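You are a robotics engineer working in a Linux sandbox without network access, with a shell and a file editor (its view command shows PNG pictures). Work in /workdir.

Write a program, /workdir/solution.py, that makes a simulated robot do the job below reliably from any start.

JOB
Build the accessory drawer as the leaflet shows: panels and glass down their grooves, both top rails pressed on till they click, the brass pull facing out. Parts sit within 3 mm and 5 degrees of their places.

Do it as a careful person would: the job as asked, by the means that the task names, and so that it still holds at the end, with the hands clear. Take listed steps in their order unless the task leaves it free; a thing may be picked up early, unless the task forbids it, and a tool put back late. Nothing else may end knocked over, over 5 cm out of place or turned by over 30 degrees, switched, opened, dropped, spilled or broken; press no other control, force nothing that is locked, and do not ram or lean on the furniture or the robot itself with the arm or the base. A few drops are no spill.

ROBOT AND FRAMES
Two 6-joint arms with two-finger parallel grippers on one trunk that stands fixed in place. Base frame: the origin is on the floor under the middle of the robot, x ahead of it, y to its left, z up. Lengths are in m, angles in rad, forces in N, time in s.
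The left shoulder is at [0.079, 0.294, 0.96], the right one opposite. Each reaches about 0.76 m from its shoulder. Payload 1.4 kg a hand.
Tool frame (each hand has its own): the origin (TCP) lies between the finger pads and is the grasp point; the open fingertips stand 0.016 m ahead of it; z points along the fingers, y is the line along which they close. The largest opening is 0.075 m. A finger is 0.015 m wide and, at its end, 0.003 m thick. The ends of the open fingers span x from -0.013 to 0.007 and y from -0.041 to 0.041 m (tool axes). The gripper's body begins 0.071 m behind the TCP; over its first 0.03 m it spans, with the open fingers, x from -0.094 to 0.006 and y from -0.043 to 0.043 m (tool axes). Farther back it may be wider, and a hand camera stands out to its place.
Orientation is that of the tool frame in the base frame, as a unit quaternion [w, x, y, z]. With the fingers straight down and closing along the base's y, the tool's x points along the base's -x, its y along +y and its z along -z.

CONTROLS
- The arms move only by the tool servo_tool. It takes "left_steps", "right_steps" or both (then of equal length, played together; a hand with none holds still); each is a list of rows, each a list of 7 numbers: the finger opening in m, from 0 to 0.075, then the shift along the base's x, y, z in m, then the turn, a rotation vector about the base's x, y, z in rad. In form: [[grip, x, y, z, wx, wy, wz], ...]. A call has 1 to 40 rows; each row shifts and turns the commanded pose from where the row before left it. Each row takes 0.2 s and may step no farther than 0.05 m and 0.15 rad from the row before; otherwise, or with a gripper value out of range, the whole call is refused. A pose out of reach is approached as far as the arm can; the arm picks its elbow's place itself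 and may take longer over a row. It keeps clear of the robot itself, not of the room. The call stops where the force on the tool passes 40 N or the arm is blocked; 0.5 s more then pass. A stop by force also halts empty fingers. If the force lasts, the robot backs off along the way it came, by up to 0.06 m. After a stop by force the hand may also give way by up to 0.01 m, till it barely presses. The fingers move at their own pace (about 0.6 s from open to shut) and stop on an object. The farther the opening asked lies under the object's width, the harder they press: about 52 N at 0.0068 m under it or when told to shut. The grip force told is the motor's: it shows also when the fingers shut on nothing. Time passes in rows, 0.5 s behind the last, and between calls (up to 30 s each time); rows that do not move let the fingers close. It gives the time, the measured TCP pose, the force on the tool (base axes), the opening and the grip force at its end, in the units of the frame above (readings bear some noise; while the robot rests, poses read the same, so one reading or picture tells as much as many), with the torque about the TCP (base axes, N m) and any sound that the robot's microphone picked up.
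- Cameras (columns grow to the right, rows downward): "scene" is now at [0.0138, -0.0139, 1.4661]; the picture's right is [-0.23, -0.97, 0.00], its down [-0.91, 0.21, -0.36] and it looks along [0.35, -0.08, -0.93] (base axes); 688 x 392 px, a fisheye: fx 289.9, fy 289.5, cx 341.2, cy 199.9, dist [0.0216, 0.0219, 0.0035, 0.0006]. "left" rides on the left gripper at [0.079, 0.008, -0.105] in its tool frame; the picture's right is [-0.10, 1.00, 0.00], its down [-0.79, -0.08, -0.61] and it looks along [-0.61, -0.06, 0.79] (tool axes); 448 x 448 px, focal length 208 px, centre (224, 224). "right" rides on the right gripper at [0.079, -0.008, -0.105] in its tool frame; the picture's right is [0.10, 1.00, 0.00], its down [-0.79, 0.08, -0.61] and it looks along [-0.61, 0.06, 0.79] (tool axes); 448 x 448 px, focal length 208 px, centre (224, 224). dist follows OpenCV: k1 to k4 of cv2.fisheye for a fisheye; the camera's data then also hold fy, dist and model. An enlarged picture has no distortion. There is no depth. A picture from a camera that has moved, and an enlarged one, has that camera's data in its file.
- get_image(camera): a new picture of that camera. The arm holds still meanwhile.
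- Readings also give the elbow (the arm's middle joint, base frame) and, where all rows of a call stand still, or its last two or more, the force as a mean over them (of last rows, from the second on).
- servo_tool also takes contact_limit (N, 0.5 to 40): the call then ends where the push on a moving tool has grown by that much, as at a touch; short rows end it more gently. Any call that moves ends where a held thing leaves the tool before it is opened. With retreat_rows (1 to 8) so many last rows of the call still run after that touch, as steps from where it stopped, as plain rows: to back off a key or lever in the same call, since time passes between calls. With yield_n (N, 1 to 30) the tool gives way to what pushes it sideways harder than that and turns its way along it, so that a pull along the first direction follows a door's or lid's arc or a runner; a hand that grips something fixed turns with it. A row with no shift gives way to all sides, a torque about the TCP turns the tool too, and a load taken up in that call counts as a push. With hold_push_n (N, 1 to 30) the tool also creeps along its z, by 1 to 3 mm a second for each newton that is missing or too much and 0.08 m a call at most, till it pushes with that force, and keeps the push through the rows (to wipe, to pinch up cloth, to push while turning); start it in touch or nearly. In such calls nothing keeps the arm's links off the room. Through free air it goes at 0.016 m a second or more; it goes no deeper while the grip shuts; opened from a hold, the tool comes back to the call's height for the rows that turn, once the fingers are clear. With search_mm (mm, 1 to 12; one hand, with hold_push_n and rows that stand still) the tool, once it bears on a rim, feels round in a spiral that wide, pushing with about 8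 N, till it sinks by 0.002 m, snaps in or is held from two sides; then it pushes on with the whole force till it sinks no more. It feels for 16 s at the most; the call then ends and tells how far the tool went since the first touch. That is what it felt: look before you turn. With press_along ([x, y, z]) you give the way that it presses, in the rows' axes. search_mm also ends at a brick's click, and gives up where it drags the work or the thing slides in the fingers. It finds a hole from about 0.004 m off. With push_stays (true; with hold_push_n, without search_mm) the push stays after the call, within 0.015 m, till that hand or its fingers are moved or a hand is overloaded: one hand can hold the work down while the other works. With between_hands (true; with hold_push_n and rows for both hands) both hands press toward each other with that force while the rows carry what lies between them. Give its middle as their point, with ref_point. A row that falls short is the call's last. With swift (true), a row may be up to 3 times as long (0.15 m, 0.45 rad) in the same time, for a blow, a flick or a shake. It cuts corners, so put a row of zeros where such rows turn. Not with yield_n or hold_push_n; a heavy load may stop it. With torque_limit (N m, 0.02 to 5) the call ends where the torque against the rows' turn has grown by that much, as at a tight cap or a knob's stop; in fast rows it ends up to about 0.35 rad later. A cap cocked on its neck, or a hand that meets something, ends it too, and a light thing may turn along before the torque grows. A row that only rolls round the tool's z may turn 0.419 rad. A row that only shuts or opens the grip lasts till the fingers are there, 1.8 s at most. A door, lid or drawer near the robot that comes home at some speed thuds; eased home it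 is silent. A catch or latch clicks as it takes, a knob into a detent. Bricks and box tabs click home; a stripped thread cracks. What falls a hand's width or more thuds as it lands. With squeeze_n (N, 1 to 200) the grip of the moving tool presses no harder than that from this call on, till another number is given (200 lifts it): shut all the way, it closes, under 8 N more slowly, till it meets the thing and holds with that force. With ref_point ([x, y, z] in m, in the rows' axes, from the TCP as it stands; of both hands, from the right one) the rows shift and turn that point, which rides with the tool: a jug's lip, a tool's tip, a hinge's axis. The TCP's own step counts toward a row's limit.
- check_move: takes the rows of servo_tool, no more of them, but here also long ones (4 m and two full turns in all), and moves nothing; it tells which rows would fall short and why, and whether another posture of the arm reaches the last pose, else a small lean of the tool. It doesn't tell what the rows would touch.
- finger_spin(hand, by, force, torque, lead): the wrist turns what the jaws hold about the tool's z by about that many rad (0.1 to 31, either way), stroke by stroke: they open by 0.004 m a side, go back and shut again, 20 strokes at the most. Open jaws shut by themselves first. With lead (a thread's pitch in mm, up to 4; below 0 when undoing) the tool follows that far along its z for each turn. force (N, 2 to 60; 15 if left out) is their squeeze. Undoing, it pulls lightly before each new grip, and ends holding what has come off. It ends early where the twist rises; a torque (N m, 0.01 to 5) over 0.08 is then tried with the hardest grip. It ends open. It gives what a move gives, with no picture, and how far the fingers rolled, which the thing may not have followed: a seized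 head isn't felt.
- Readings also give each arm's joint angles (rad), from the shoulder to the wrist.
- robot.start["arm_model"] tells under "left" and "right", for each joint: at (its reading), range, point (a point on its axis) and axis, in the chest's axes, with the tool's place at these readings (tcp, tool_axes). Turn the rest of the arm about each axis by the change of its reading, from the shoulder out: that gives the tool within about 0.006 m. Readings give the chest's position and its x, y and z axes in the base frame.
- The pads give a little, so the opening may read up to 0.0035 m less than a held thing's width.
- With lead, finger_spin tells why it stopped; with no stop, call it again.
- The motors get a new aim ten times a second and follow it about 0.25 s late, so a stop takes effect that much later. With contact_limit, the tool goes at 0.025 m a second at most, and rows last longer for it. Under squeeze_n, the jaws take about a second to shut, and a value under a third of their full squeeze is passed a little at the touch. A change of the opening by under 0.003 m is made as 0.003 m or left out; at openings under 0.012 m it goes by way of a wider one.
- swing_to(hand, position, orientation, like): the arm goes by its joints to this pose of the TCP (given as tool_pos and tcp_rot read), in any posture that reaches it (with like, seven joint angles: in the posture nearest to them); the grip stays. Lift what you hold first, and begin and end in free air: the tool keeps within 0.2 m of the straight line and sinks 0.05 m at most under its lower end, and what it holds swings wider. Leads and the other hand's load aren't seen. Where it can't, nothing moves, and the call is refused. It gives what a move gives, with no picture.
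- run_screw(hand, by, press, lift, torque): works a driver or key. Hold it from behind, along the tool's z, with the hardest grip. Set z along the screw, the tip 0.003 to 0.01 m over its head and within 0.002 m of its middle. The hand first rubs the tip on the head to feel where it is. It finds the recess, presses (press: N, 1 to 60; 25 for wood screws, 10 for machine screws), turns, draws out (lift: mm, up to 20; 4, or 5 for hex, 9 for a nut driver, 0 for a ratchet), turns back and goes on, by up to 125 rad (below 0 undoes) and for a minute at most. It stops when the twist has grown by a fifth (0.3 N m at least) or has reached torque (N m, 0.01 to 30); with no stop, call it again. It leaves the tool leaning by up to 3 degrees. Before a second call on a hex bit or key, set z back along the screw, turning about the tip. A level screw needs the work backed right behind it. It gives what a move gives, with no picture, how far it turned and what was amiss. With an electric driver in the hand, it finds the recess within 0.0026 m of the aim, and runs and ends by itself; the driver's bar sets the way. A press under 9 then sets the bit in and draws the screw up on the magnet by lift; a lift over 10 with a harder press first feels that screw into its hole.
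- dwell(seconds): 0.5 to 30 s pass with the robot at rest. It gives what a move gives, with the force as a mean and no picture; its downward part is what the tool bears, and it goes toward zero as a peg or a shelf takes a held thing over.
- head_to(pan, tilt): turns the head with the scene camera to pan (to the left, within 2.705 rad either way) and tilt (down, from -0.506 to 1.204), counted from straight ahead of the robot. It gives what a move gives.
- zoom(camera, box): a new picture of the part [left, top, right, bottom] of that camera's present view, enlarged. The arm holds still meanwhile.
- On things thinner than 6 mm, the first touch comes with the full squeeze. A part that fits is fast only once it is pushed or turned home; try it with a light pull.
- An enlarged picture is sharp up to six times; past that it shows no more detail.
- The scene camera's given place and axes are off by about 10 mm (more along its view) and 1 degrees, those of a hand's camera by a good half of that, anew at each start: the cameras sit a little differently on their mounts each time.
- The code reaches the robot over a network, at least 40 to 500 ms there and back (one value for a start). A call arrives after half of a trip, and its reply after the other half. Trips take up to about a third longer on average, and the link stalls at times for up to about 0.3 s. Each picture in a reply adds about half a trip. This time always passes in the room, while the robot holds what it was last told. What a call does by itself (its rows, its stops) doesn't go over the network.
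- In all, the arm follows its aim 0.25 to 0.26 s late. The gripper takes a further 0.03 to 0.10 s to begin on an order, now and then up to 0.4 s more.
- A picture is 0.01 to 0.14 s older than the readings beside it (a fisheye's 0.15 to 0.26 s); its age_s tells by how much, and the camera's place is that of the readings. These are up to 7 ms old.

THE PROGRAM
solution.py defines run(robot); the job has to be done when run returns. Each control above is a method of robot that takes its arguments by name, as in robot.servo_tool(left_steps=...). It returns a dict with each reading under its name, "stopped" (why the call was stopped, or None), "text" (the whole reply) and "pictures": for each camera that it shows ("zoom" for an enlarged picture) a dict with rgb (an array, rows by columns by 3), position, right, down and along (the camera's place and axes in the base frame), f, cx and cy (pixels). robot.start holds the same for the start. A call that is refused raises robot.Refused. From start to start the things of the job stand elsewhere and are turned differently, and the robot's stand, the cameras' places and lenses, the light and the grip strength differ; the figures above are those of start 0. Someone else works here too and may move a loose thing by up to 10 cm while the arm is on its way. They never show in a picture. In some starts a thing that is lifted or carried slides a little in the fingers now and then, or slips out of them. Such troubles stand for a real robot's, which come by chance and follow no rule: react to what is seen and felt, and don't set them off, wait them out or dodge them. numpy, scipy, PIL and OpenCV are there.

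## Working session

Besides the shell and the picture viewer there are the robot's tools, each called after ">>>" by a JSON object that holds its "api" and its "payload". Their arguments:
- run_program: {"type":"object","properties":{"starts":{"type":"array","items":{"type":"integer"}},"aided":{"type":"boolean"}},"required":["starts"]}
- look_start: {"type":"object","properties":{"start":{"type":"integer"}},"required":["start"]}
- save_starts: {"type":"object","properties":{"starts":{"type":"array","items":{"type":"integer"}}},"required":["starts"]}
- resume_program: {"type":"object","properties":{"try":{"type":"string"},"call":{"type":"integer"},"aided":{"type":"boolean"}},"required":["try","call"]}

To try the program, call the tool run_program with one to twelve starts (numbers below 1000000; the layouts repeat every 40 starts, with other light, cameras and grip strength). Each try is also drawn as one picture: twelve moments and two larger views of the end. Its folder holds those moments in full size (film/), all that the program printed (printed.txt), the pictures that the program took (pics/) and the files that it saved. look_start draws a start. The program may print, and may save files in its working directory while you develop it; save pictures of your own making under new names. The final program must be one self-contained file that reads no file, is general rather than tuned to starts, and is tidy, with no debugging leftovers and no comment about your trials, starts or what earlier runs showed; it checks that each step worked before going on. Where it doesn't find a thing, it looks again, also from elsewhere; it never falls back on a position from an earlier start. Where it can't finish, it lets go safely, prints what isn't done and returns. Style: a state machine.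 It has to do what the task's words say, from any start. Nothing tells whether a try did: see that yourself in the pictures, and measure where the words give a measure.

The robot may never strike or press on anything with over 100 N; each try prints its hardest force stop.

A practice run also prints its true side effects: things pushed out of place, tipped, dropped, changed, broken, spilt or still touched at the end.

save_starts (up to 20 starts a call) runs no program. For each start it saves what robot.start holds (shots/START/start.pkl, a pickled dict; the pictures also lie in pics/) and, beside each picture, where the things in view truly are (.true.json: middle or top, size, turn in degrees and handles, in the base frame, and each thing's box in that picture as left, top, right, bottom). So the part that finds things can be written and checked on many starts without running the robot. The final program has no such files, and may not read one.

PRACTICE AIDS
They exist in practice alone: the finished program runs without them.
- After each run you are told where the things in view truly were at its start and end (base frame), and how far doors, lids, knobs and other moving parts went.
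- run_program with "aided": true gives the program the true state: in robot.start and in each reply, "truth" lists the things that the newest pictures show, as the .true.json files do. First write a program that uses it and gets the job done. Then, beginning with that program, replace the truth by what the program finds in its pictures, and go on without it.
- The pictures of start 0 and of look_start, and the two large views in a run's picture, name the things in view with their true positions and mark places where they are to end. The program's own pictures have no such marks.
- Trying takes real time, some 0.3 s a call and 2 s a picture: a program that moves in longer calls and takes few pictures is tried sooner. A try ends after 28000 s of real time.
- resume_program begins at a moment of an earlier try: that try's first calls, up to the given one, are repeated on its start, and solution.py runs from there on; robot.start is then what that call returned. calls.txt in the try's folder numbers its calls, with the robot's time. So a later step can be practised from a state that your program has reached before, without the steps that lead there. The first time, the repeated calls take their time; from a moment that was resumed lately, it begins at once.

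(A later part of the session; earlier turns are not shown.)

>>> {"api": "run_program", "payload": {"starts": [410,411,412,413,414,415,416,417,418,419]}}

```text
start 410: the program ran to its end; ended at 593 s after 506 calls; force stops 0; side effects: none; picture: runs/056_start410/film.png
truly, at the start (base frame, m): drawer floor middle [0.367, -0.001, 0.796], turned 178.0 degrees; side panel middle [0.401, 0.241, 0.784], turned -91.0 degrees; side panel middle [0.401, 0.306, 0.784], turned -91.0 degrees; back panel middle [0.365, -0.254, 0.784], turned -1.0 degrees; glass pane middle [0.366, -0.189, 0.784], turned -1.0 degrees; brass pull middle [0.247, 0.23, 0.756], turned 163.0 degrees; top rail middle [0.372, 0.45, 0.756], turned 140.0 degrees; top rail middle [0.347, -0.412, 0.755], turned 126.0 degrees; grey work board middle [0.368, 0.026, 0.752], turned -91.0 degrees; olive lounge shorts middle [0.699, 0.234, 0.77], its own corners (two of the hem, then the upper outer ends) [[0.748, 0.226, 0.741], [0.744, 0.337, 0.741], [0.628, 0.359, 0.744], [0.602, 0.218, 0.743]], the middle of its top edge [0.676, 0.316, 0.741], 19% lying open
truly, at the end (base frame, m): drawer floor middle [0.367, -0.001, 0.796], turned 178.0 degrees; side panel middle [0.228, 0.003, 0.8], turned 178.0 degrees; side panel middle [0.506, -0.005, 0.8], turned 178.0 degrees; back panel middle [0.363, -0.1, 0.8], turned -2.0 degrees; glass pane middle [0.369, 0.098, 0.8], turned -2.0 degrees; brass pull middle [0.37, 0.105, 0.824], turned 178.0 degrees; top rail middle [0.228, 0.003, 0.842], turned -2.0 degrees; top rail middle [0.506, -0.005, 0.842], turned 178.0 degrees
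The drawer is built.

start 411: the program ran to its end; ended at 718 s after 436 calls; force stops 0; side effects: none; picture: runs/056_start411/film.png
truly, at the start (base frame, m): drawer floor middle [0.425, -0.19, 0.796], turned -90.0 degrees; side panel middle [0.455, 0.025, 0.784], turned -90.0 degrees; side panel middle [0.455, 0.09, 0.784], turned -90.0 degrees; back panel middle [0.425, -0.47, 0.784], turned 0.0 degrees; glass pane middle [0.425, -0.405, 0.784], turned 0.0 degrees; brass pull middle [0.278, 0.153, 0.756], turned -118.0 degrees; top rail middle [0.419, 0.254, 0.754], turned 125.0 degrees; top rail middle [0.428, -0.601, 0.754], turned 105.0 degrees; grey work board middle [0.425, -0.19, 0.752], turned -90.0 degrees
truly, at the end (base frame, m): drawer floor middle [0.425, -0.19, 0.796], turned -90.0 degrees; side panel middle [0.425, -0.329, 0.8], turned -90.0 degrees; side panel middle [0.425, -0.051, 0.8], turned -90.0 degrees; back panel middle [0.524, -0.189, 0.8], turned -90.0 degrees; glass pane middle [0.326, -0.189, 0.8], turned 90.0 degrees; brass pull middle [0.319, -0.19, 0.824], turned -90.0 degrees; top rail middle [0.425, -0.051, 0.842], turned 90.0 degrees; top rail middle [0.425, -0.329, 0.842], turned 90.0 degrees
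The drawer is built.

start 412: the program ran to its end; ended at 782 s after 503 calls; force stops 0; side effects: none; picture: runs/056_start412/film.png
truly, at the start (base frame, m): drawer floor middle [0.473, -0.058, 0.796], turned 81.0 degrees; side panel middle [0.468, 0.151, 0.784], turned -90.0 degrees; side panel middle [0.468, 0.216, 0.784], turned -90.0 degrees; back panel middle [0.44, -0.344, 0.784], turned 0.0 degrees; glass pane middle [0.439, -0.279, 0.784], turned 0.0 degrees; brass pull middle [0.297, -0.023, 0.756], turned -3.0 degrees; top rail middle [0.479, 0.363, 0.754], turned -125.0 degrees; top rail middle [0.35, -0.455, 0.76], turned 108.0 degrees; grey work board middle [0.439, -0.064, 0.752], turned -90.0 degrees
truly, at the end (base frame, m): drawer floor middle [0.389, -0.064, 0.796], turned 51.0 degrees; side panel middle [0.476, 0.045, 0.8], turned -129.0 degrees; side panel middle [0.302, -0.172, 0.8], turned -129.0 degrees; back panel middle [0.311, -0.003, 0.8], turned 51.0 degrees; glass pane middle [0.467, -0.125, 0.8], turned 51.0 degrees; brass pull middle [0.472, -0.129, 0.824], turned 51.0 degrees; top rail middle [0.476, 0.045, 0.842], turned -129.0 degrees; top rail middle [0.302, -0.173, 0.842], turned 51.0 degrees
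The drawer is built.

start 413: the program ran to its end; ended at 765 s after 535 calls; force stops 0; side effects: none; picture: runs/056_start413/film.png
truly, at the start (base frame, m): drawer floor middle [0.455, 0.066, 0.796], turned -178.0 degrees; side panel middle [0.47, 0.23, 0.784], turned -91.0 degrees; side panel middle [0.471, 0.295, 0.784], turned -91.0 degrees; back panel middle [0.433, -0.264, 0.784], turned -1.0 degrees; glass pane middle [0.434, -0.199, 0.784], turned -1.0 degrees; brass pull middle [0.286, 0.325, 0.756], turned -120.0 degrees; top rail middle [0.451, 0.451, 0.755], turned 47.0 degrees; top rail middle [0.38, -0.417, 0.754], turned 72.0 degrees; grey work board middle [0.437, 0.016, 0.752], turned -91.0 degrees
truly, at the end (base frame, m): drawer floor middle [0.411, 0.016, 0.796], turned -141.0 degrees; side panel middle [0.303, -0.072, 0.8], turned -141.0 degrees; side panel middle [0.519, 0.103, 0.8], turned -141.0 degrees; back panel middle [0.473, -0.061, 0.8], turned 39.0 degrees; glass pane middle [0.348, 0.093, 0.8], turned 39.0 degrees; brass pull middle [0.343, 0.098, 0.824], turned -141.0 degrees; top rail middle [0.518, 0.104, 0.842], turned 39.0 degrees; top rail middle [0.303, -0.072, 0.842], turned -141.0 degrees
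carry: the right arm was stopped: stopped in row 5 (right hand): the held thing left the tool; the commanded pose is now the measured one
lift: the first top rail does not show in the hand
recover: the right arm was stopped: stopped in row 1 (right hand): the held thing left the tool; the commanded pose is now the measured one
The drawer is built.

start 414: the program ran to its end; ended at 889 s after 553 calls; force stops 0; side effects: none; picture: runs/056_start414/film.png
truly, at the start (base frame, m): drawer floor middle [0.468, -0.217, 0.796], turned -77.0 degrees; side panel middle [0.451, 0.02, 0.784], turned -89.0 degrees; side panel middle [0.45, 0.085, 0.784], turned -89.0 degrees; back panel middle [0.433, -0.475, 0.784], turned 1.0 degrees; glass pane middle [0.431, -0.41, 0.784], turned 1.0 degrees; brass pull middle [0.299, 0.096, 0.756], turned -175.0 degrees; top rail middle [0.501, 0.209, 0.754], turned -76.0 degrees; top rail middle [0.355, -0.58, 0.759], turned -85.0 degrees; grey work board middle [0.426, -0.195, 0.752], turned -89.0 degrees
truly, at the end (base frame, m): drawer floor middle [0.371, -0.196, 0.796], turned -95.0 degrees; side panel middle [0.359, -0.334, 0.8], turned -95.0 degrees; side panel middle [0.385, -0.058, 0.8], turned -95.0 degrees; back panel middle [0.47, -0.204, 0.8], turned 85.0 degrees; glass pane middle [0.273, -0.187, 0.8], turned 85.0 degrees; brass pull middle [0.266, -0.186, 0.824], turned -95.0 degrees; top rail middle [0.384, -0.058, 0.842], turned -95.0 degrees; top rail middle [0.358, -0.334, 0.842], turned -95.0 degrees
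drag: the drawer does not follow the hand
The drawer is built.

start 415: the program ran to its end; ended at 900 s after 575 calls; force stops 0; side effects: none; picture: runs/056_start415/film.png
truly, at the start (base frame, m): drawer floor middle [0.494, -0.112, 0.796], turned -174.0 degrees; side panel middle [0.505, 0.175, 0.784], turned -90.0 degrees; side panel middle [0.505, 0.24, 0.784], turned -90.0 degrees; back panel middle [0.475, -0.32, 0.784], turned 0.0 degrees; glass pane middle [0.475, -0.255, 0.784], turned 0.0 degrees; brass pull middle [0.323, 0.247, 0.756], turned 68.0 degrees; top rail middle [0.496, 0.328, 0.76], turned 74.0 degrees; top rail middle [0.434, -0.483, 0.754], turned -12.0 degrees
truly, at the end (base frame, m): drawer floor middle [0.424, -0.04, 0.796], turned -137.0 degrees; side panel middle [0.322, -0.135, 0.8], turned -138.0 degrees; side panel middle [0.527, 0.054, 0.8], turned -137.0 degrees; back panel middle [0.492, -0.112, 0.8], turned 43.0 degrees; glass pane middle [0.357, 0.033, 0.8], turned 43.0 degrees; brass pull middle [0.352, 0.038, 0.824], turned -137.0 degrees; top rail middle [0.526, 0.054, 0.842], turned 42.0 degrees; top rail middle [0.322, -0.134, 0.842], turned -137.0 degrees
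carry: the left arm was stopped: stopped in row 32 (left hand): the held thing left the tool; the commanded pose is now the measured one
The drawer is built.

start 416: the program ran to its end; ended at 631 s after 531 calls; force stops 0; side effects: none; picture: runs/056_start416/film.png
truly, at the start (base frame, m): drawer floor middle [0.493, -0.163, 0.796], turned 167.0 degrees; side panel middle [0.506, 0.08, 0.784], turned -89.0 degrees; side panel middle [0.506, 0.145, 0.784], turned -89.0 degrees; back panel middle [0.481, -0.415, 0.784], turned 1.0 degrees; glass pane middle [0.48, -0.35, 0.784], turned 1.0 degrees; brass pull middle [0.32, 0.239, 0.756], turned -164.0 degrees; top rail middle [0.475, 0.22, 0.762], turned -89.0 degrees; top rail middle [0.459, -0.578, 0.753], turned 100.0 degrees; grey work board middle [0.478, -0.135, 0.752], turned -89.0 degrees
truly, at the end (base frame, m): drawer floor middle [0.428, -0.136, 0.796], turned -133.0 degrees; side panel middle [0.335, -0.239, 0.8], turned -133.0 degrees; side panel middle [0.522, -0.035, 0.8], turned -132.0 degrees; back panel middle [0.501, -0.203, 0.8], turned 47.0 degrees; glass pane middle [0.355, -0.069, 0.8], turned 47.0 degrees; brass pull middle [0.35, -0.064, 0.824], turned -133.0 degrees; top rail middle [0.522, -0.034, 0.842], turned -133.0 degrees; top rail middle [0.334, -0.239, 0.842], turned 47.0 degrees
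The drawer is built.

start 417: the program ran to its end; ended at 499 s after 443 calls; force stops 0; side effects: none; picture: runs/056_start417/film.png
truly, at the start (base frame, m): drawer floor middle [0.416, -0.13, 0.796], turned -90.0 degrees; side panel middle [0.448, 0.085, 0.784], turned -90.0 degrees; side panel middle [0.448, 0.15, 0.784], turned -90.0 degrees; back panel middle [0.414, -0.41, 0.784], turned 0.0 degrees; glass pane middle [0.414, -0.345, 0.784], turned 0.0 degrees; brass pull middle [0.267, 0.055, 0.756], turned -103.0 degrees; top rail middle [0.478, 0.276, 0.754], turned -48.0 degrees; top rail middle [0.437, -0.553, 0.756], turned -130.0 degrees; grey work board middle [0.416, -0.13, 0.752], turned -90.0 degrees; white lounge t-shirt middle [0.738, -0.233, 0.784], its own corners (two of the hem, then the upper outer ends) [[0.832, -0.225, 0.743], [0.728, -0.251, 0.742], [0.819, -0.104, 0.752], [0.807, -0.292, 0.741]], the middle of its top edge [0.628, -0.201, 0.745], 12% lying open
truly, at the end (base frame, m): drawer floor middle [0.416, -0.13, 0.796], turned -90.0 degrees; side panel middle [0.416, -0.269, 0.8], turned -90.0 degrees; side panel middle [0.417, 0.009, 0.8], turned -91.0 degrees; back panel middle [0.515, -0.131, 0.8], turned 89.0 degrees; glass pane middle [0.317, -0.13, 0.8], turned 90.0 degrees; brass pull middle [0.31, -0.129, 0.824], turned -90.0 degrees; top rail middle [0.417, 0.009, 0.842], turned -91.0 degrees; top rail middle [0.415, -0.269, 0.842], turned -90.0 degrees
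The drawer is built.

start 418: the program ran to its end; ended at 1122 s after 771 calls; force stops 0; side effects: none; picture: runs/056_start418/film.png
truly, at the start (base frame, m): drawer floor middle [0.46, -0.16, 0.796], turned -1.0 degrees; side panel middle [0.464, 0.108, 0.784], turned -91.0 degrees; side panel middle [0.465, 0.173, 0.784], turned -91.0 degrees; back panel middle [0.426, -0.387, 0.784], turned -1.0 degrees; glass pane middle [0.427, -0.322, 0.784], turned -1.0 degrees; brass pull middle [0.25, 0.186, 0.75], turned -109.0 degrees; top rail middle [0.462, 0.308, 0.757], turned 33.0 degrees; top rail middle [0.384, -0.535, 0.754], turned 149.0 degrees; grey work board middle [0.431, -0.107, 0.752], turned -91.0 degrees
truly, at the end (base frame, m): drawer floor middle [0.381, -0.103, 0.796], turned -97.0 degrees; side panel middle [0.367, -0.241, 0.8], turned -97.0 degrees; side panel middle [0.397, 0.034, 0.8], turned -97.0 degrees; back panel middle [0.48, -0.114, 0.8], turned 83.0 degrees; glass pane middle [0.283, -0.092, 0.8], turned 83.0 degrees; brass pull middle [0.383, 0.183, 0.757], turned -98.0 degrees; top rail middle [0.397, 0.035, 0.842], turned 84.0 degrees; top rail middle [0.365, -0.241, 0.842], turned 83.0 degrees
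tell_way_round: the brass pull or its place is not where it should be
tell_way_round: the brass pull or its place is not where it should be
tell_way_round: the brass pull or its place is not where it should be
tell_way_round: the brass pull or its place is not where it should be
tell_way_round: the brass pull or its place is not where it should be
tell_way_round: the brass pull or its place is not where it should be
tell_way_round: the brass pull or its place is not where it should be
tell_way_round: the brass pull or its place is not where it should be
tell_way_round: the brass pull or its place is not where it should be
carry: the left arm was stopped: stopped in row 19 (left hand): the held thing left the tool; the commanded pose is now the measured one
Not done: brass pull.

start 419: the program ran to its end; ended at 752 s after 538 calls; force stops 0; side effects: none; picture: runs/056_start419/film.png
truly, at the start (base frame, m): drawer floor middle [0.497, -0.111, 0.796], turned 106.0 degrees; side panel middle [0.504, 0.095, 0.784], turned -91.0 degrees; side panel middle [0.505, 0.16, 0.784], turned -91.0 degrees; back panel middle [0.467, -0.399, 0.784], turned -1.0 degrees; glass pane middle [0.468, -0.334, 0.784], turned -1.0 degrees; brass pull middle [0.368, 0.12, 0.756], turned 59.0 degrees; top rail middle [0.543, 0.3, 0.754], turned 123.0 degrees; top rail middle [0.416, -0.476, 0.762], turned -113.0 degrees; grey work board middle [0.471, -0.119, 0.752], turned -91.0 degrees
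truly, at the end (base frame, m): drawer floor middle [0.419, -0.116, 0.796], turned -140.0 degrees; side panel middle [0.313, -0.206, 0.8], turned -140.0 degrees; side panel middle [0.525, -0.026, 0.8], turned -139.0 degrees; back panel middle [0.484, -0.191, 0.8], turned 40.0 degrees; glass pane middle [0.355, -0.041, 0.8], turned 40.0 degrees; brass pull middle [0.35, -0.036, 0.824], turned -140.0 degrees; top rail middle [0.525, -0.026, 0.842], turned 40.0 degrees; top rail middle [0.313, -0.206, 0.842], turned -140.0 degrees
approach: the first top rail is not where it was seen
The drawer is built.
```

```bash
cd /workdir && ls runs/056_start418 && cat runs/056_start418/printed.txt && grep -n "def tell_way_round" -A70 src/g_job.py
```

```text
calls.txt
film
film.png
pics
printed.txt
solution.py
tell_way_round: the brass pull or its place is not where it should be
tell_way_round: the brass pull or its place is not where it should be
tell_way_round: the brass pull or its place is not where it should be
tell_way_round: the brass pull or its place is not where it should be
tell_way_round: the brass pull or its place is not where it should be
tell_way_round: the brass pull or its place is not where it should be
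tell_way_round: the brass pull or its place is not where it should be
tell_way_round: the brass pull or its place is not where it should be
tell_way_round: the brass pull or its place is not where it should be
carry: the left arm was stopped: stopped in row 19 (left hand): the held thing left the tool; the commanded pose is now the measured one
Not done: brass pull.
237:    def tell_way_round(self):
238-        task, part = self.task, self.task.thing
239-        self.measure(self.ARRIVED)
240-        believed = part.local
241-        self.world.confirm(part, [task.arm, self.watcher])
242-        if near(believed, part.local, 90, 10):
243-            return self.align
244-        task.origin = task.origin @ HALF_TURN
245-        self.troubles += 1
246-        return self.put_back
247-
248-    def align(self):
249-        task, part = self.task, self.task.thing
250-        for attempt in range(12):
251-            doubt = self.STEADY if attempt else self.ARRIVED
252-            self.measure(None if task.entered else doubt)
253-            gaps = self.offset[:, 2] - task.entry
254-            if task.entered:
255-                return self.lower
256-            roll = to_twist(inv(task.over_goal(0)) @ part.world)[0]
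257-            sideways = abs(self.offset[:, :2] - self.allowance) / part.PLAY
258-            error = max(sideways.max(), np.ptp(gaps) / (1.5 * MM), abs(roll) / DEG)
259-            if error < 1 + attempt / 8 and gaps.max() < 0.008:
260-                return self.enter
261-            self.move_over_goal(task.entry + (0.0045 if error < 4 else 0.009), self.allowance)
262-        raise Trouble('the %s cannot be held over its place' % part.name)
263-
264-    def enter(self):
265-        """Go down into the guides; after a miss, allow for the way in which the part strayed."""
266-        task = self.task
267-        for _ in range(3):
268-            self.mover.rise(task.arm, task.entry - task.thing.MOUTH - 0.005 - self.offset[:, 2].mean(), 0.03)
269-            self.measure(2 * self.STEADY)
270-            if task.entered:
271-                return self.lower
272-            if self.offset[:, 2].max() > task.entry - 0.0012:
273-                break
274-        self.misses += 1
275-        if self.misses > 4:
276-            raise Trouble('the %s does not go in' % task.thing.name)
277-        self.allowance = (self.allowance - 0.7 * self.offset[:, :2].mean(0)).clip(-1.5 * MM, 1.5 * MM)
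278-        self.mover.relax(task.arm)
279-        self.mover.rise(task.arm, task.entry + 0.008 - self.offset[:, 2].min())
280-        return self.align
281-
282-    def lower(self):
283-        clicks = self.task.thing.CLICKS
284-        for enough in (0.0012, 0.0012, 0.0018):
285-            if self.offset[:, 2].max() < (0.003 if clicks else enough):
286-                break
287-            self.mover.rise(self.task.arm, -self.offset[:, 2].mean() - 0.004, 0.04)
288-            self.measure()
289-        if not self.task.entered:
290-            raise Trouble('the %s has left its guides' % self.task.thing.name)
291-        return self.press if clicks else self.release
292-
293-    def press(self):
294-        """Press harder and harder until it clicks, or until the arm can do no more."""
295-        with suppress(Trouble):
296-            for force in range(10, 31, 4):
297-                if not self.world.clicks:
298-                    self.mover.press(self.task.arm, force)
299-        self.mover.relax(self.task.arm)
300-        return self.release
301-
302-    def release(self):
303-        self.mover.let_go(self.task.arm, self.task.opening)
304-        if self.task.base is self.world.drawer:
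305-            return self.check
306-        self.troubles += 0.5
307-        return self.look_round
```

View /workdir/runs/056_start418/film.png

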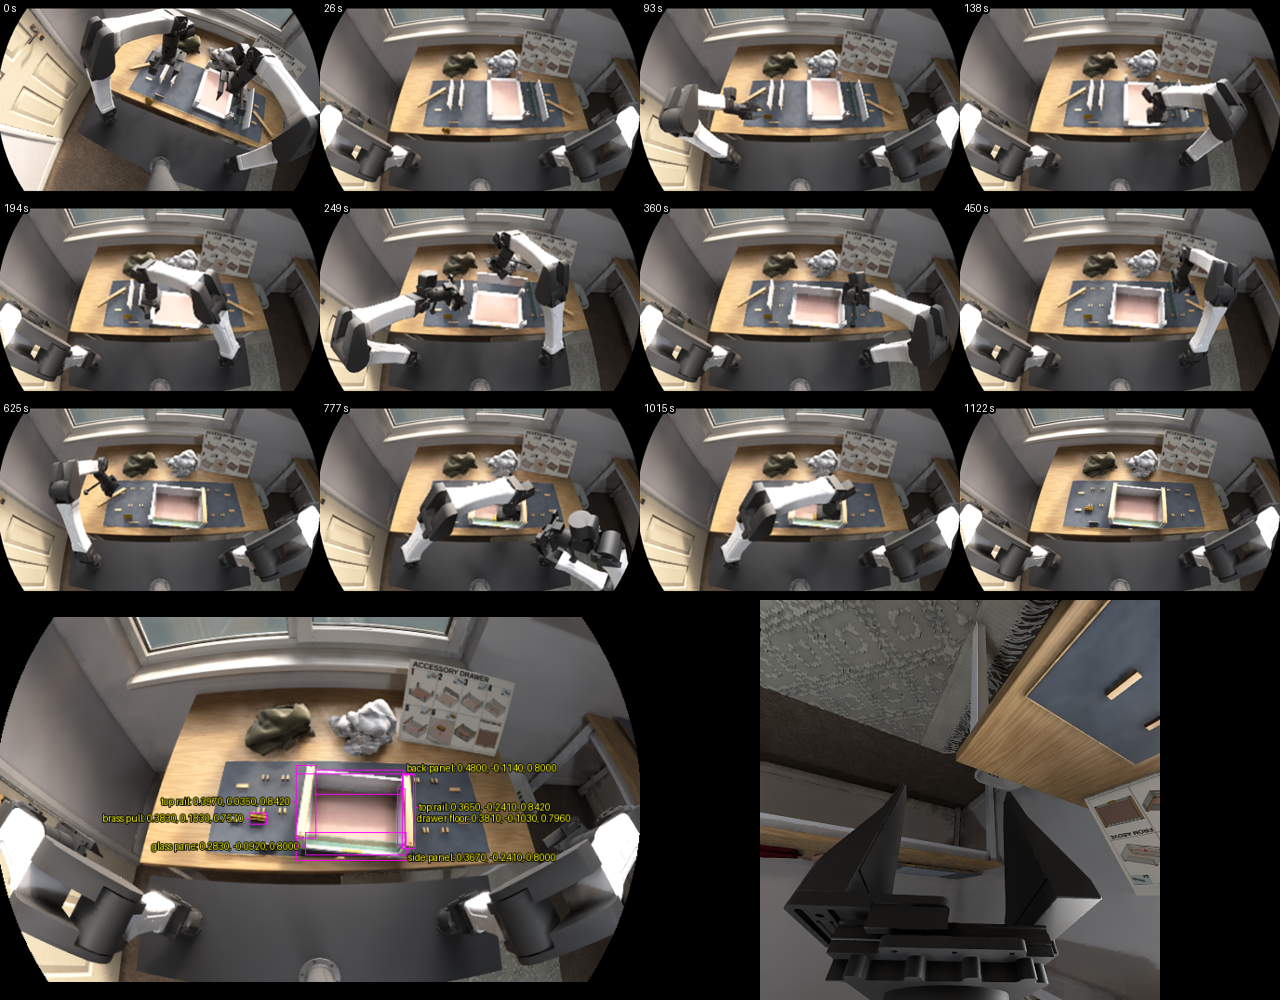

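```bash
cd /workdir && cp -r src dev/src_056 && cp solution.py dev/solution_056.py && sed -n 1,236p src/g_job.py
```

```text
# ---------------------------------------------------------------- the state machine

class Job:
    """Each state is a method that returns the next state, or None at the end."""
    STEADY = spread(0.4, 0.8)
    ARRIVED = spread(0.8, 3)
    PATIENCE = 8

    def __init__(self, robot):
        self.robot = robot
        self.world = World(robot)
        self.mover = Mover(self.world)
        self.planner = Planner(self.world)
        self.task = self.watcher = self.offset = self.allowance = None
        self.troubles = self.misses = 0
        self.head_angles = cycle([(0, 1.06), (-0.15, 1.0), (0.1, 1.1)])

    def run(self):
        state = self.wake
        while state is not None:
            try:
                state = state()
            except (Trouble, self.robot.Refused, np.linalg.LinAlgError) as trouble:
                print('%s: %s' % (state.__name__, trouble))
                self.troubles += 1
                state = self.recover if self.troubles < 2 * self.PATIENCE else None
        left = [part.name for part in self.world.to_do]
        print('Not done: %s.' % ', '.join(left) if left else 'The drawer is built.')

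    # looking and deciding

    def wake(self):
        """Calibrate the hands' cameras, if need be against other backgrounds."""
        for arm in self.world.arms:
            for roll in (0, 0.8, -0.8, 1.4, 0):
                calibrated = self.world.calibrate_hand(arm)
                if calibrated:
                    break
                self.mover.travel_to(arm, arm.rest_angles + [0, 0, 0, 0, 0, roll])
            if not calibrated:
                print('The fingers of the %s hand do not show clearly to its camera.' % arm.name)
            self.mover.park(arm)
        return self.survey

    def survey(self):
        for pan, tilt in islice(self.head_angles, 3):
            self.world.update(self.robot.head_to(pan=pan, tilt=tilt))
            if self.world.survey() and (self.world.parts[0].done or self.world.tell_front()):
                return self.look_round
        print('The work board and the drawer floor were not found.')
        return None

    def look_round(self):
        self.mover.park_both(self.watcher or self.world.arms[0])
        self.task = None
        if self.troubles >= self.PATIENCE or not self.world.to_do:
            return None
        if not self.world.refresh():
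            self.troubles += 1
            return self.survey
        return self.plan if self.world.to_do[0].found else self.search

    def search(self):
        """Look over the table with the hands' cameras for a part that the head does not see."""
        world, part = self.world, self.world.to_do[0]
        for arm in world.arms:
            for y, heading in ((0.5, 30), (0.25, 0), (0.0, -30)):
                turn = tool_turn(arm.side * heading * DEG + 0.5 * np.sin(2 * self.troubles), -10 * DEG)
                self.mover.travel(arm, pose(turn, (0.47, arm.side * y, BOARD_TOP + 0.17)))
                views = world.hand_views(arm)
                world.observe(views, world.marks())
                if world.find_part(part, views, arm):
                    return self.plan
            self.mover.park(arm)
        raise Trouble('the %s is not to be seen' % part.name)

    def plan(self):
        self.task, part = self.planner.next_transfer(), self.world.to_do[0]
        if self.task is None:
            part.failures.append(Transfer(part, None, self.planner.grasps[part], 0))
            raise Trouble('no hand can bring the %s to its place' % part.name)
        return self.approach

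    # taking hold

    def approach(self):
        task, arm, thing = self.task, self.task.arm, self.task.thing
        if not task.giver:
            self.mover.park(self.world.other(arm))
        arm.grip = task.opening
        self.mover.travel(arm, task.over_thing(thing.DEPTH + 0.04))
        shows = self.world.glance(arm, thing, thing.guided_doubt()) if task.resumed else self.world.examine(arm, thing)
        if shows < 0.45:
            raise Trouble('the %s is not where it was seen' % thing.name)
        if task.giver or near(task.origin, thing.world, 4 if thing.fallen else 8 + 4 * min(self.troubles, 2), 12):
            self.mover.straight(arm, task.over_thing(thing.DEPTH + 0.04))
            return self.straddle if task.opening == WIDEST else self.descend
        self.troubles += 0.5
        return self.plan if self.troubles < self.PATIENCE else self.look_round

    def descend(self):
        task, arm, thing = self.task, self.task.arm, self.task.thing
        for height in (thing.DEPTH + 0.012, 0.001, 0, 0):
            self.mover.straight(arm, task.over_thing(height))
            if self.world.glance(arm, thing, thing.doubt / 16) < 0.35 and height > thing.DEPTH:
                raise Trouble('the %s has moved' % thing.name)
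            if near(task.over_thing(0), arm.hand.world, 3, (1 if height else 2.5) + 120 * thing.DEPTH):
                return self.grasp
        if not near(task.over_thing(0), arm.hand.world, 5, 6.5):
            raise Trouble('the fingers do not get round the %s' % thing.name)
        self.mover.relax(arm)
        return self.grasp

    def straddle(self):
        """Bring the fingers down over a lying panel, which they barely span."""
        task, arm, panel = self.task, self.task.arm, self.task.thing
        lined_up, tips = False, np.array([[0, 0, 0.016]])
        clear = (abs(apply(task.take, tips)[0, 1]) + panel.shape.half[1] + 0.007) / abs(task.take[1, 2])
        for _ in range(20):
            self.mover.straight(arm, task.over_thing(-2.5 * MM if lined_up else clear), 0.04)
            if self.world.glance(arm, panel, panel.doubt / 16) < 0.35:
                raise Trouble('the %s has moved' % panel.name)
            offset = inv(task.over_thing(0)) @ arm.hand.world
            _, aside, deeper = (apply(offset, tips) - tips)[0]
            if deeper > -0.7 * MM and abs(aside) < 2.5 * MM:
                return self.grasp
            if lined_up and abs(aside) > 2 * MM:
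                self.mover.relax(arm)
            lined_up = abs(aside) < (2 if lined_up else 0.8) * MM and offset[1, 1] > np.cos(3 * DEG)
        raise Trouble('the fingers do not get round the %s' % panel.name)

    def push(self):
        task = self.task
        self.mover.straight(task.arm, task.over_goal(0) @ inv(task.origin) @ task.thing.world @ task.hold, 0.03)
        task.thing.local = task.over_goal(0)
        return self.release

    def grasp(self):
        task, arm, thing = self.task, self.task.arm, self.task.thing
        if isinstance(task, Push):
            return self.push
        self.mover.set_grip(arm, 0)
        if not task.gripped:
            raise Trouble('the fingers did not shut squarely on the %s' % thing.name)
        if thing is self.world.drawer:
            return self.drag
        slip = to_twist(inv(arm.hand.world) @ task.over_thing(0)) * [0, 1, 0, 1, 0, 1]
        thing.parent, thing.local, arm.load = arm.hand, from_twist(slip) @ inv(task.hold), thing
        if task.giver:
            task.giver.arm.load = None
            self.mover.let_go(task.giver.arm, task.giver.opening, along_fingers=True)
            self.mover.park(task.giver.arm)
        return self.watch if task.resumed else self.lift

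    def offer(self):
        """Hold the part out to the other hand, which is to take it with a better grasp."""
        arm, part = self.task.arm, self.task.thing
        if part.overturned:
            part.local, part.overturned = part.local @ HALF_ROLL, False
        for tool, task in islice(self.planner.handovers(self.task), 6 * self.task.setbacks, 60, 2):
            if self.mover.can_travel(arm, tool):
                self.mover.travel(arm, tool)
                self.mover.straight(arm, tool)
                self.check_load()
                self.task = task
                return self.approach
        raise Trouble('the %s cannot be handed over' % part.name)

    def drag(self):
        """Slide the drawer along its path, correcting each step by where it has got to."""
        world, arm, drawer = self.world, self.task.arm, self.world.drawer
        for step, frame in enumerate(world.board.world @ np.r_[self.task.goal[1:], self.task.goal[-1:]]):
            before = arm.hand.world
            self.mover.straight(arm, frame @ inv(drawer.world) @ before, 0.04)
            turn = yaw_of(arm.hand.world @ inv(before))
            drawer.local = flat_pose(*arm.hand.world[:2, 3], turn) @ inv(flat_pose(*before[:2, 3], 0)) @ drawer.local
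            lost = step % 2 and world.best_pose(drawer, [drawer.local], drawer.DOUBT, [world.close_view(drawer.box)]) < 0.45
            if lost or not near(arm.aim, arm.tool, 25, 70):
                raise Trouble('the drawer does not follow the hand')
        return self.release

    def check_load(self):
        part_shows, marks_show = self.world.see_load(self.task.arm)
        if not self.task.gripped or part_shows < 0.3:
            raise Trouble('the %s does not show in the hand' % self.task.thing.name)
        if marks_show < 0.45:
            raise Trouble('the drawer is not where it was seen')

    def lift(self):
        self.mover.lift_clear(self.task.arm)
        self.check_load()
        self.mover.draw_in(self.task.arm)
        return self.carry

    # setting down

    def move_over_goal(self, height, aside=(0, 0)):
        self.mover.straight(self.task.arm, self.task.over_goal(height) @ shift(*aside) @ inv(self.task.thing.local), 0.04)

    def measure(self, doubt=None):
        """Find how far the part's ends are from the goal."""
        task, part = self.task, self.task.thing
        if self.world.compare(task, self.watcher, doubt) < 0.55:
            self.world.locate(self.watcher)
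            if self.world.compare(task, self.watcher, self.ARRIVED) < 0.45:
                raise Trouble('the %s or its place is not where it should be' % part.name)
        self.offset = part.offset_from(task.over_goal(0))

    def carry(self):
        task = self.task
        if not task.base:
            return self.offer
        self.mover.travel(task.arm, task.over_goal(task.entry + 0.032) @ inv(task.thing.local))
        self.check_load()
        return self.watch if task.entry else self.lay_down

    def lay_down(self):
        for height in (0.008, 0.0):
            self.move_over_goal(height)
        return self.release

    def watch(self):
        """Bring the free hand's camera to where it sees the part go in."""
        self.watcher, free = self.task.arm, self.world.other(self.task.arm)
        free.grip = WIDEST
        for tool in self.planner.lookouts(self.task):
            if self.mover.can_travel(free, tool):
                self.watcher = free
                self.task.lookouts.append(tool)
                self.mover.travel(free, tool)
                self.world.locate(free)
                break
        self.misses = 0
        self.allowance = np.zeros(2)
        return self.tell_way_round if isinstance(self.task.thing, Pull) else self.align
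```

```bash
cd /workdir && sed -n 308,520p src/g_job.py; cat dev/fpics.py; sed -n 455,620p runs/056_start418/calls.txt | cut -c1-110
```

```text
    def check(self):
        """A part that is right down is held in place by its guides; a rail that got there without a click is upside down."""
        part = self.task.thing
        part.local = self.task.over_goal(self.offset[:, 2].min())
        self.measure()
        if not self.task.entered or abs(self.offset[:, 2]).max() > part.FLUSH:
            raise Trouble('the %s does not sit in its place' % part.name)
        if isinstance(part, Pull) and not self.world.confirm(part, [self.task.arm, self.watcher]):
            raise Trouble('the %s sits askew or the wrong way round' % part.name)
        if part.CLICKS and not self.world.clicks:
            part.overturned = self.offset[:, 2].mean() < 0.7 * MM
            raise Trouble('the %s has not clicked home' % part.name)
        part.parent, part.local, part.done = self.world.drawer, self.task.goal, True
        self.troubles = self.world.clicks = 0
        return self.look_round

    # when something went wrong

    def recover(self):
        task = self.task
        if task and task.giver and task.giver.arm.load:
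            self.task = task.giver
            self.mover.let_go(task.arm, task.opening, along_fingers=True)
            return self.recover
        if task and task.arm.load and not self.world.clicks:
            task.setbacks += 1
            self.mover.set_grip(task.arm, 0)
            if task.arm.opening > task.width / 4 and task.setbacks < 7:
                return {5: self.put_back if task.can_turn_back else self.put_down, 6: self.put_down}.get(task.setbacks, self.regain)
        if task and task not in task.thing.failures:
            task.thing.failures.append(task)
        if task and (task.arm.load or not task.arm.parked):
            opening = max(task.opening, task.arm.opening + 0.01 * (task.arm.grip == 0))
            self.mover.let_go(task.arm, opening, task.along_fingers and not task.arm.load)
        return self.look_round

    def regain(self):
        """With the part still in the hand: get clear, look again, and go on or take it back."""
        task, arm = self.task, self.task.arm
        self.mover.relax(arm)
        if clearance(arm.load.hull, self.world.obstacles(arm.hand)) < 0.015:
            self.mover.lift_clear(arm)
        self.mover.park(self.world.other(arm))
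        self.world.follow_drawer(self.world.overview())
        self.check_load()
        if task.can_turn_back and (task.setbacks > 2 or np.isinf(arm.strain(task.over_goal(task.entry) @ inv(arm.load.local)))):
            task.turn_back(self.world.board)
        return self.carry

    def put_back(self):
        """Set the part down where it came from."""
        task = self.task
        task.turn_back(self.world.board)
        self.mover.park(self.world.other(task.arm))
        self.mover.travel(task.arm, task.over_goal(0.04) @ inv(task.thing.local))
        return self.lay_down

    def put_down(self):
        """With no way back, lower the part onto whatever is under it."""
        arm = self.task.arm
        self.mover.rise(arm, -self.world.fall(apply(arm.hand.world, arm.laden_hull), arm.hand), 0.04)
        return self.release


def run(robot):
    Job(robot).run()
# pictures of a run without log, by call number: fpics.py run cols size calls...
exec(open('/workdir/dev/tools.py').read())
d=sys.argv[1]
calls=[int(l.split()[0]) for l in open(d+'/calls.txt') if l.split()[-1] in ('zoom','get_image')]
fs=sorted((f for f in os.listdir(d+'/pics') if f.endswith('png') and not f.startswith('000')),key=lambda f:int(f.split('_')[0]))
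print(len(calls),len(fs)); F=dict(zip(calls[::-1],fs[::-1]))
mont([label(cv2.imread(d+'/pics/'+F[int(n)]),n+' '+F[int(n)]) for n in sys.argv[4:]],int(sys.argv[2]),int(sys.argv[3]))
455 691.4 s zoom
456 691.8 s zoom
457 692.1 s zoom
458 692.7 s zoom
459 700.6 s servo_tool
460 700.9 s get_image
461 701.2 s zoom
462 705.2 s servo_tool
463 707.3 s servo_tool
464 707.5 s get_image
465 707.9 s zoom
466 712.2 s servo_tool
467 712.4 s get_image
468 712.8 s zoom
469 716.0 s servo_tool
470 718.0 s servo_tool
471 718.3 s get_image
472 718.6 s zoom
473 718.9 s zoom
474 723.9 s servo_tool
475 724.2 s get_image
476 724.5 s zoom
477 724.9 s zoom
478 728.5 s check_move
479 735.4 s servo_tool
480 735.7 s get_image
481 737.9 s zoom
482 738.2 s zoom
483 738.6 s zoom
484 738.9 s zoom
485 739.3 s zoom
486 740.6 s get_image
487 742.6 s zoom
488 743.0 s zoom
489 743.3 s zoom
490 743.7 s zoom
491 744.1 s zoom
492 746.3 s servo_tool
493 753.3 s servo_tool
494 753.5 s zoom
495 753.9 s zoom
496 754.3 s zoom
497 754.7 s get_image
498 755.1 s zoom
499 755.4 s zoom
500 757.3 s servo_tool
501 757.6 s get_image
502 757.9 s zoom
503 758.3 s zoom
504 761.8 s check_move
505 768.0 s servo_tool
506 768.2 s get_image
507 769.3 s zoom
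508 769.7 s zoom
509 770.1 s zoom
510 770.4 s zoom
511 770.7 s zoom
512 772.0 s get_image
513 773.1 s zoom
514 773.5 s zoom
515 773.9 s zoom
516 774.3 s zoom
517 774.6 s zoom
518 776.9 s servo_tool
519 783.3 s servo_tool
520 783.6 s zoom
521 784.0 s zoom
522 784.4 s zoom
523 784.8 s get_image
524 785.2 s zoom
525 785.6 s zoom
526 787.3 s servo_tool
527 787.5 s get_image
528 787.9 s zoom
529 788.2 s zoom
530 791.8 s check_move
531 798.8 s servo_tool
532 799.1 s get_image
533 800.1 s zoom
534 800.5 s zoom
535 801.0 s zoom
536 801.4 s zoom
537 801.8 s zoom
538 803.4 s get_image
539 804.5 s zoom
540 804.8 s zoom
541 805.2 s zoom
542 805.5 s zoom
543 805.9 s zoom
544 808.0 s servo_tool
545 814.4 s servo_tool
546 814.6 s zoom
547 815.0 s zoom
548 815.5 s zoom
549 815.9 s get_image
550 816.2 s zoom
551 816.5 s zoom
552 822.0 s servo_tool
553 822.2 s get_image
554 822.6 s zoom
555 822.9 s zoom
556 826.4 s servo_tool
557 827.9 s servo_tool
558 829.2 s servo_tool
559 831.6 s servo_tool
560 837.5 s servo_tool
561 837.8 s zoom
562 838.1 s zoom
563 838.5 s zoom
564 839.0 s zoom
565 846.8 s servo_tool
566 847.0 s get_image
567 847.4 s zoom
568 851.4 s servo_tool
569 853.4 s servo_tool
570 853.6 s get_image
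571 854.0 s zoom
572 857.6 s servo_tool
573 857.9 s get_image
574 858.2 s zoom
575 861.1 s servo_tool
576 861.3 s get_image
577 861.7 s zoom
578 864.5 s servo_tool
579 866.5 s servo_tool
580 866.7 s get_image
581 867.0 s zoom
582 867.4 s zoom
583 872.3 s servo_tool
584 872.6 s get_image
585 872.9 s zoom
586 873.2 s zoom
587 876.8 s check_move
588 883.7 s servo_tool
589 883.9 s get_image
590 884.9 s zoom
591 885.2 s zoom
592 885.6 s zoom
593 886.0 s zoom
594 886.3 s zoom
595 887.5 s get_image
596 888.5 s zoom
597 888.9 s zoom
598 889.5 s zoom
599 889.8 s zoom
600 890.1 s zoom
601 892.3 s servo_tool
602 899.6 s servo_tool
603 899.8 s zoom
604 900.2 s zoom
605 900.5 s zoom
606 901.0 s get_image
607 901.3 s zoom
608 901.7 s zoom
609 903.5 s servo_tool
610 903.7 s get_image
611 904.1 s zoom
612 904.5 s zoom
613 908.1 s check_move
614 914.3 s servo_tool
615 914.5 s get_image
616 915.6 s zoom
617 915.9 s zoom
618 916.3 s zoom
619 916.6 s zoom
620 917.0 s zoom
```

```bash
cd /workdir && export OMP_NUM_THREADS=1 && python dev/fpics.py runs/056_start418 5 300 467 468 471 472 473 475 476 477 480 481 482 483 484 485 486 487 488 489 490 491 506 507 508 509 510
```

```text
518 518
```

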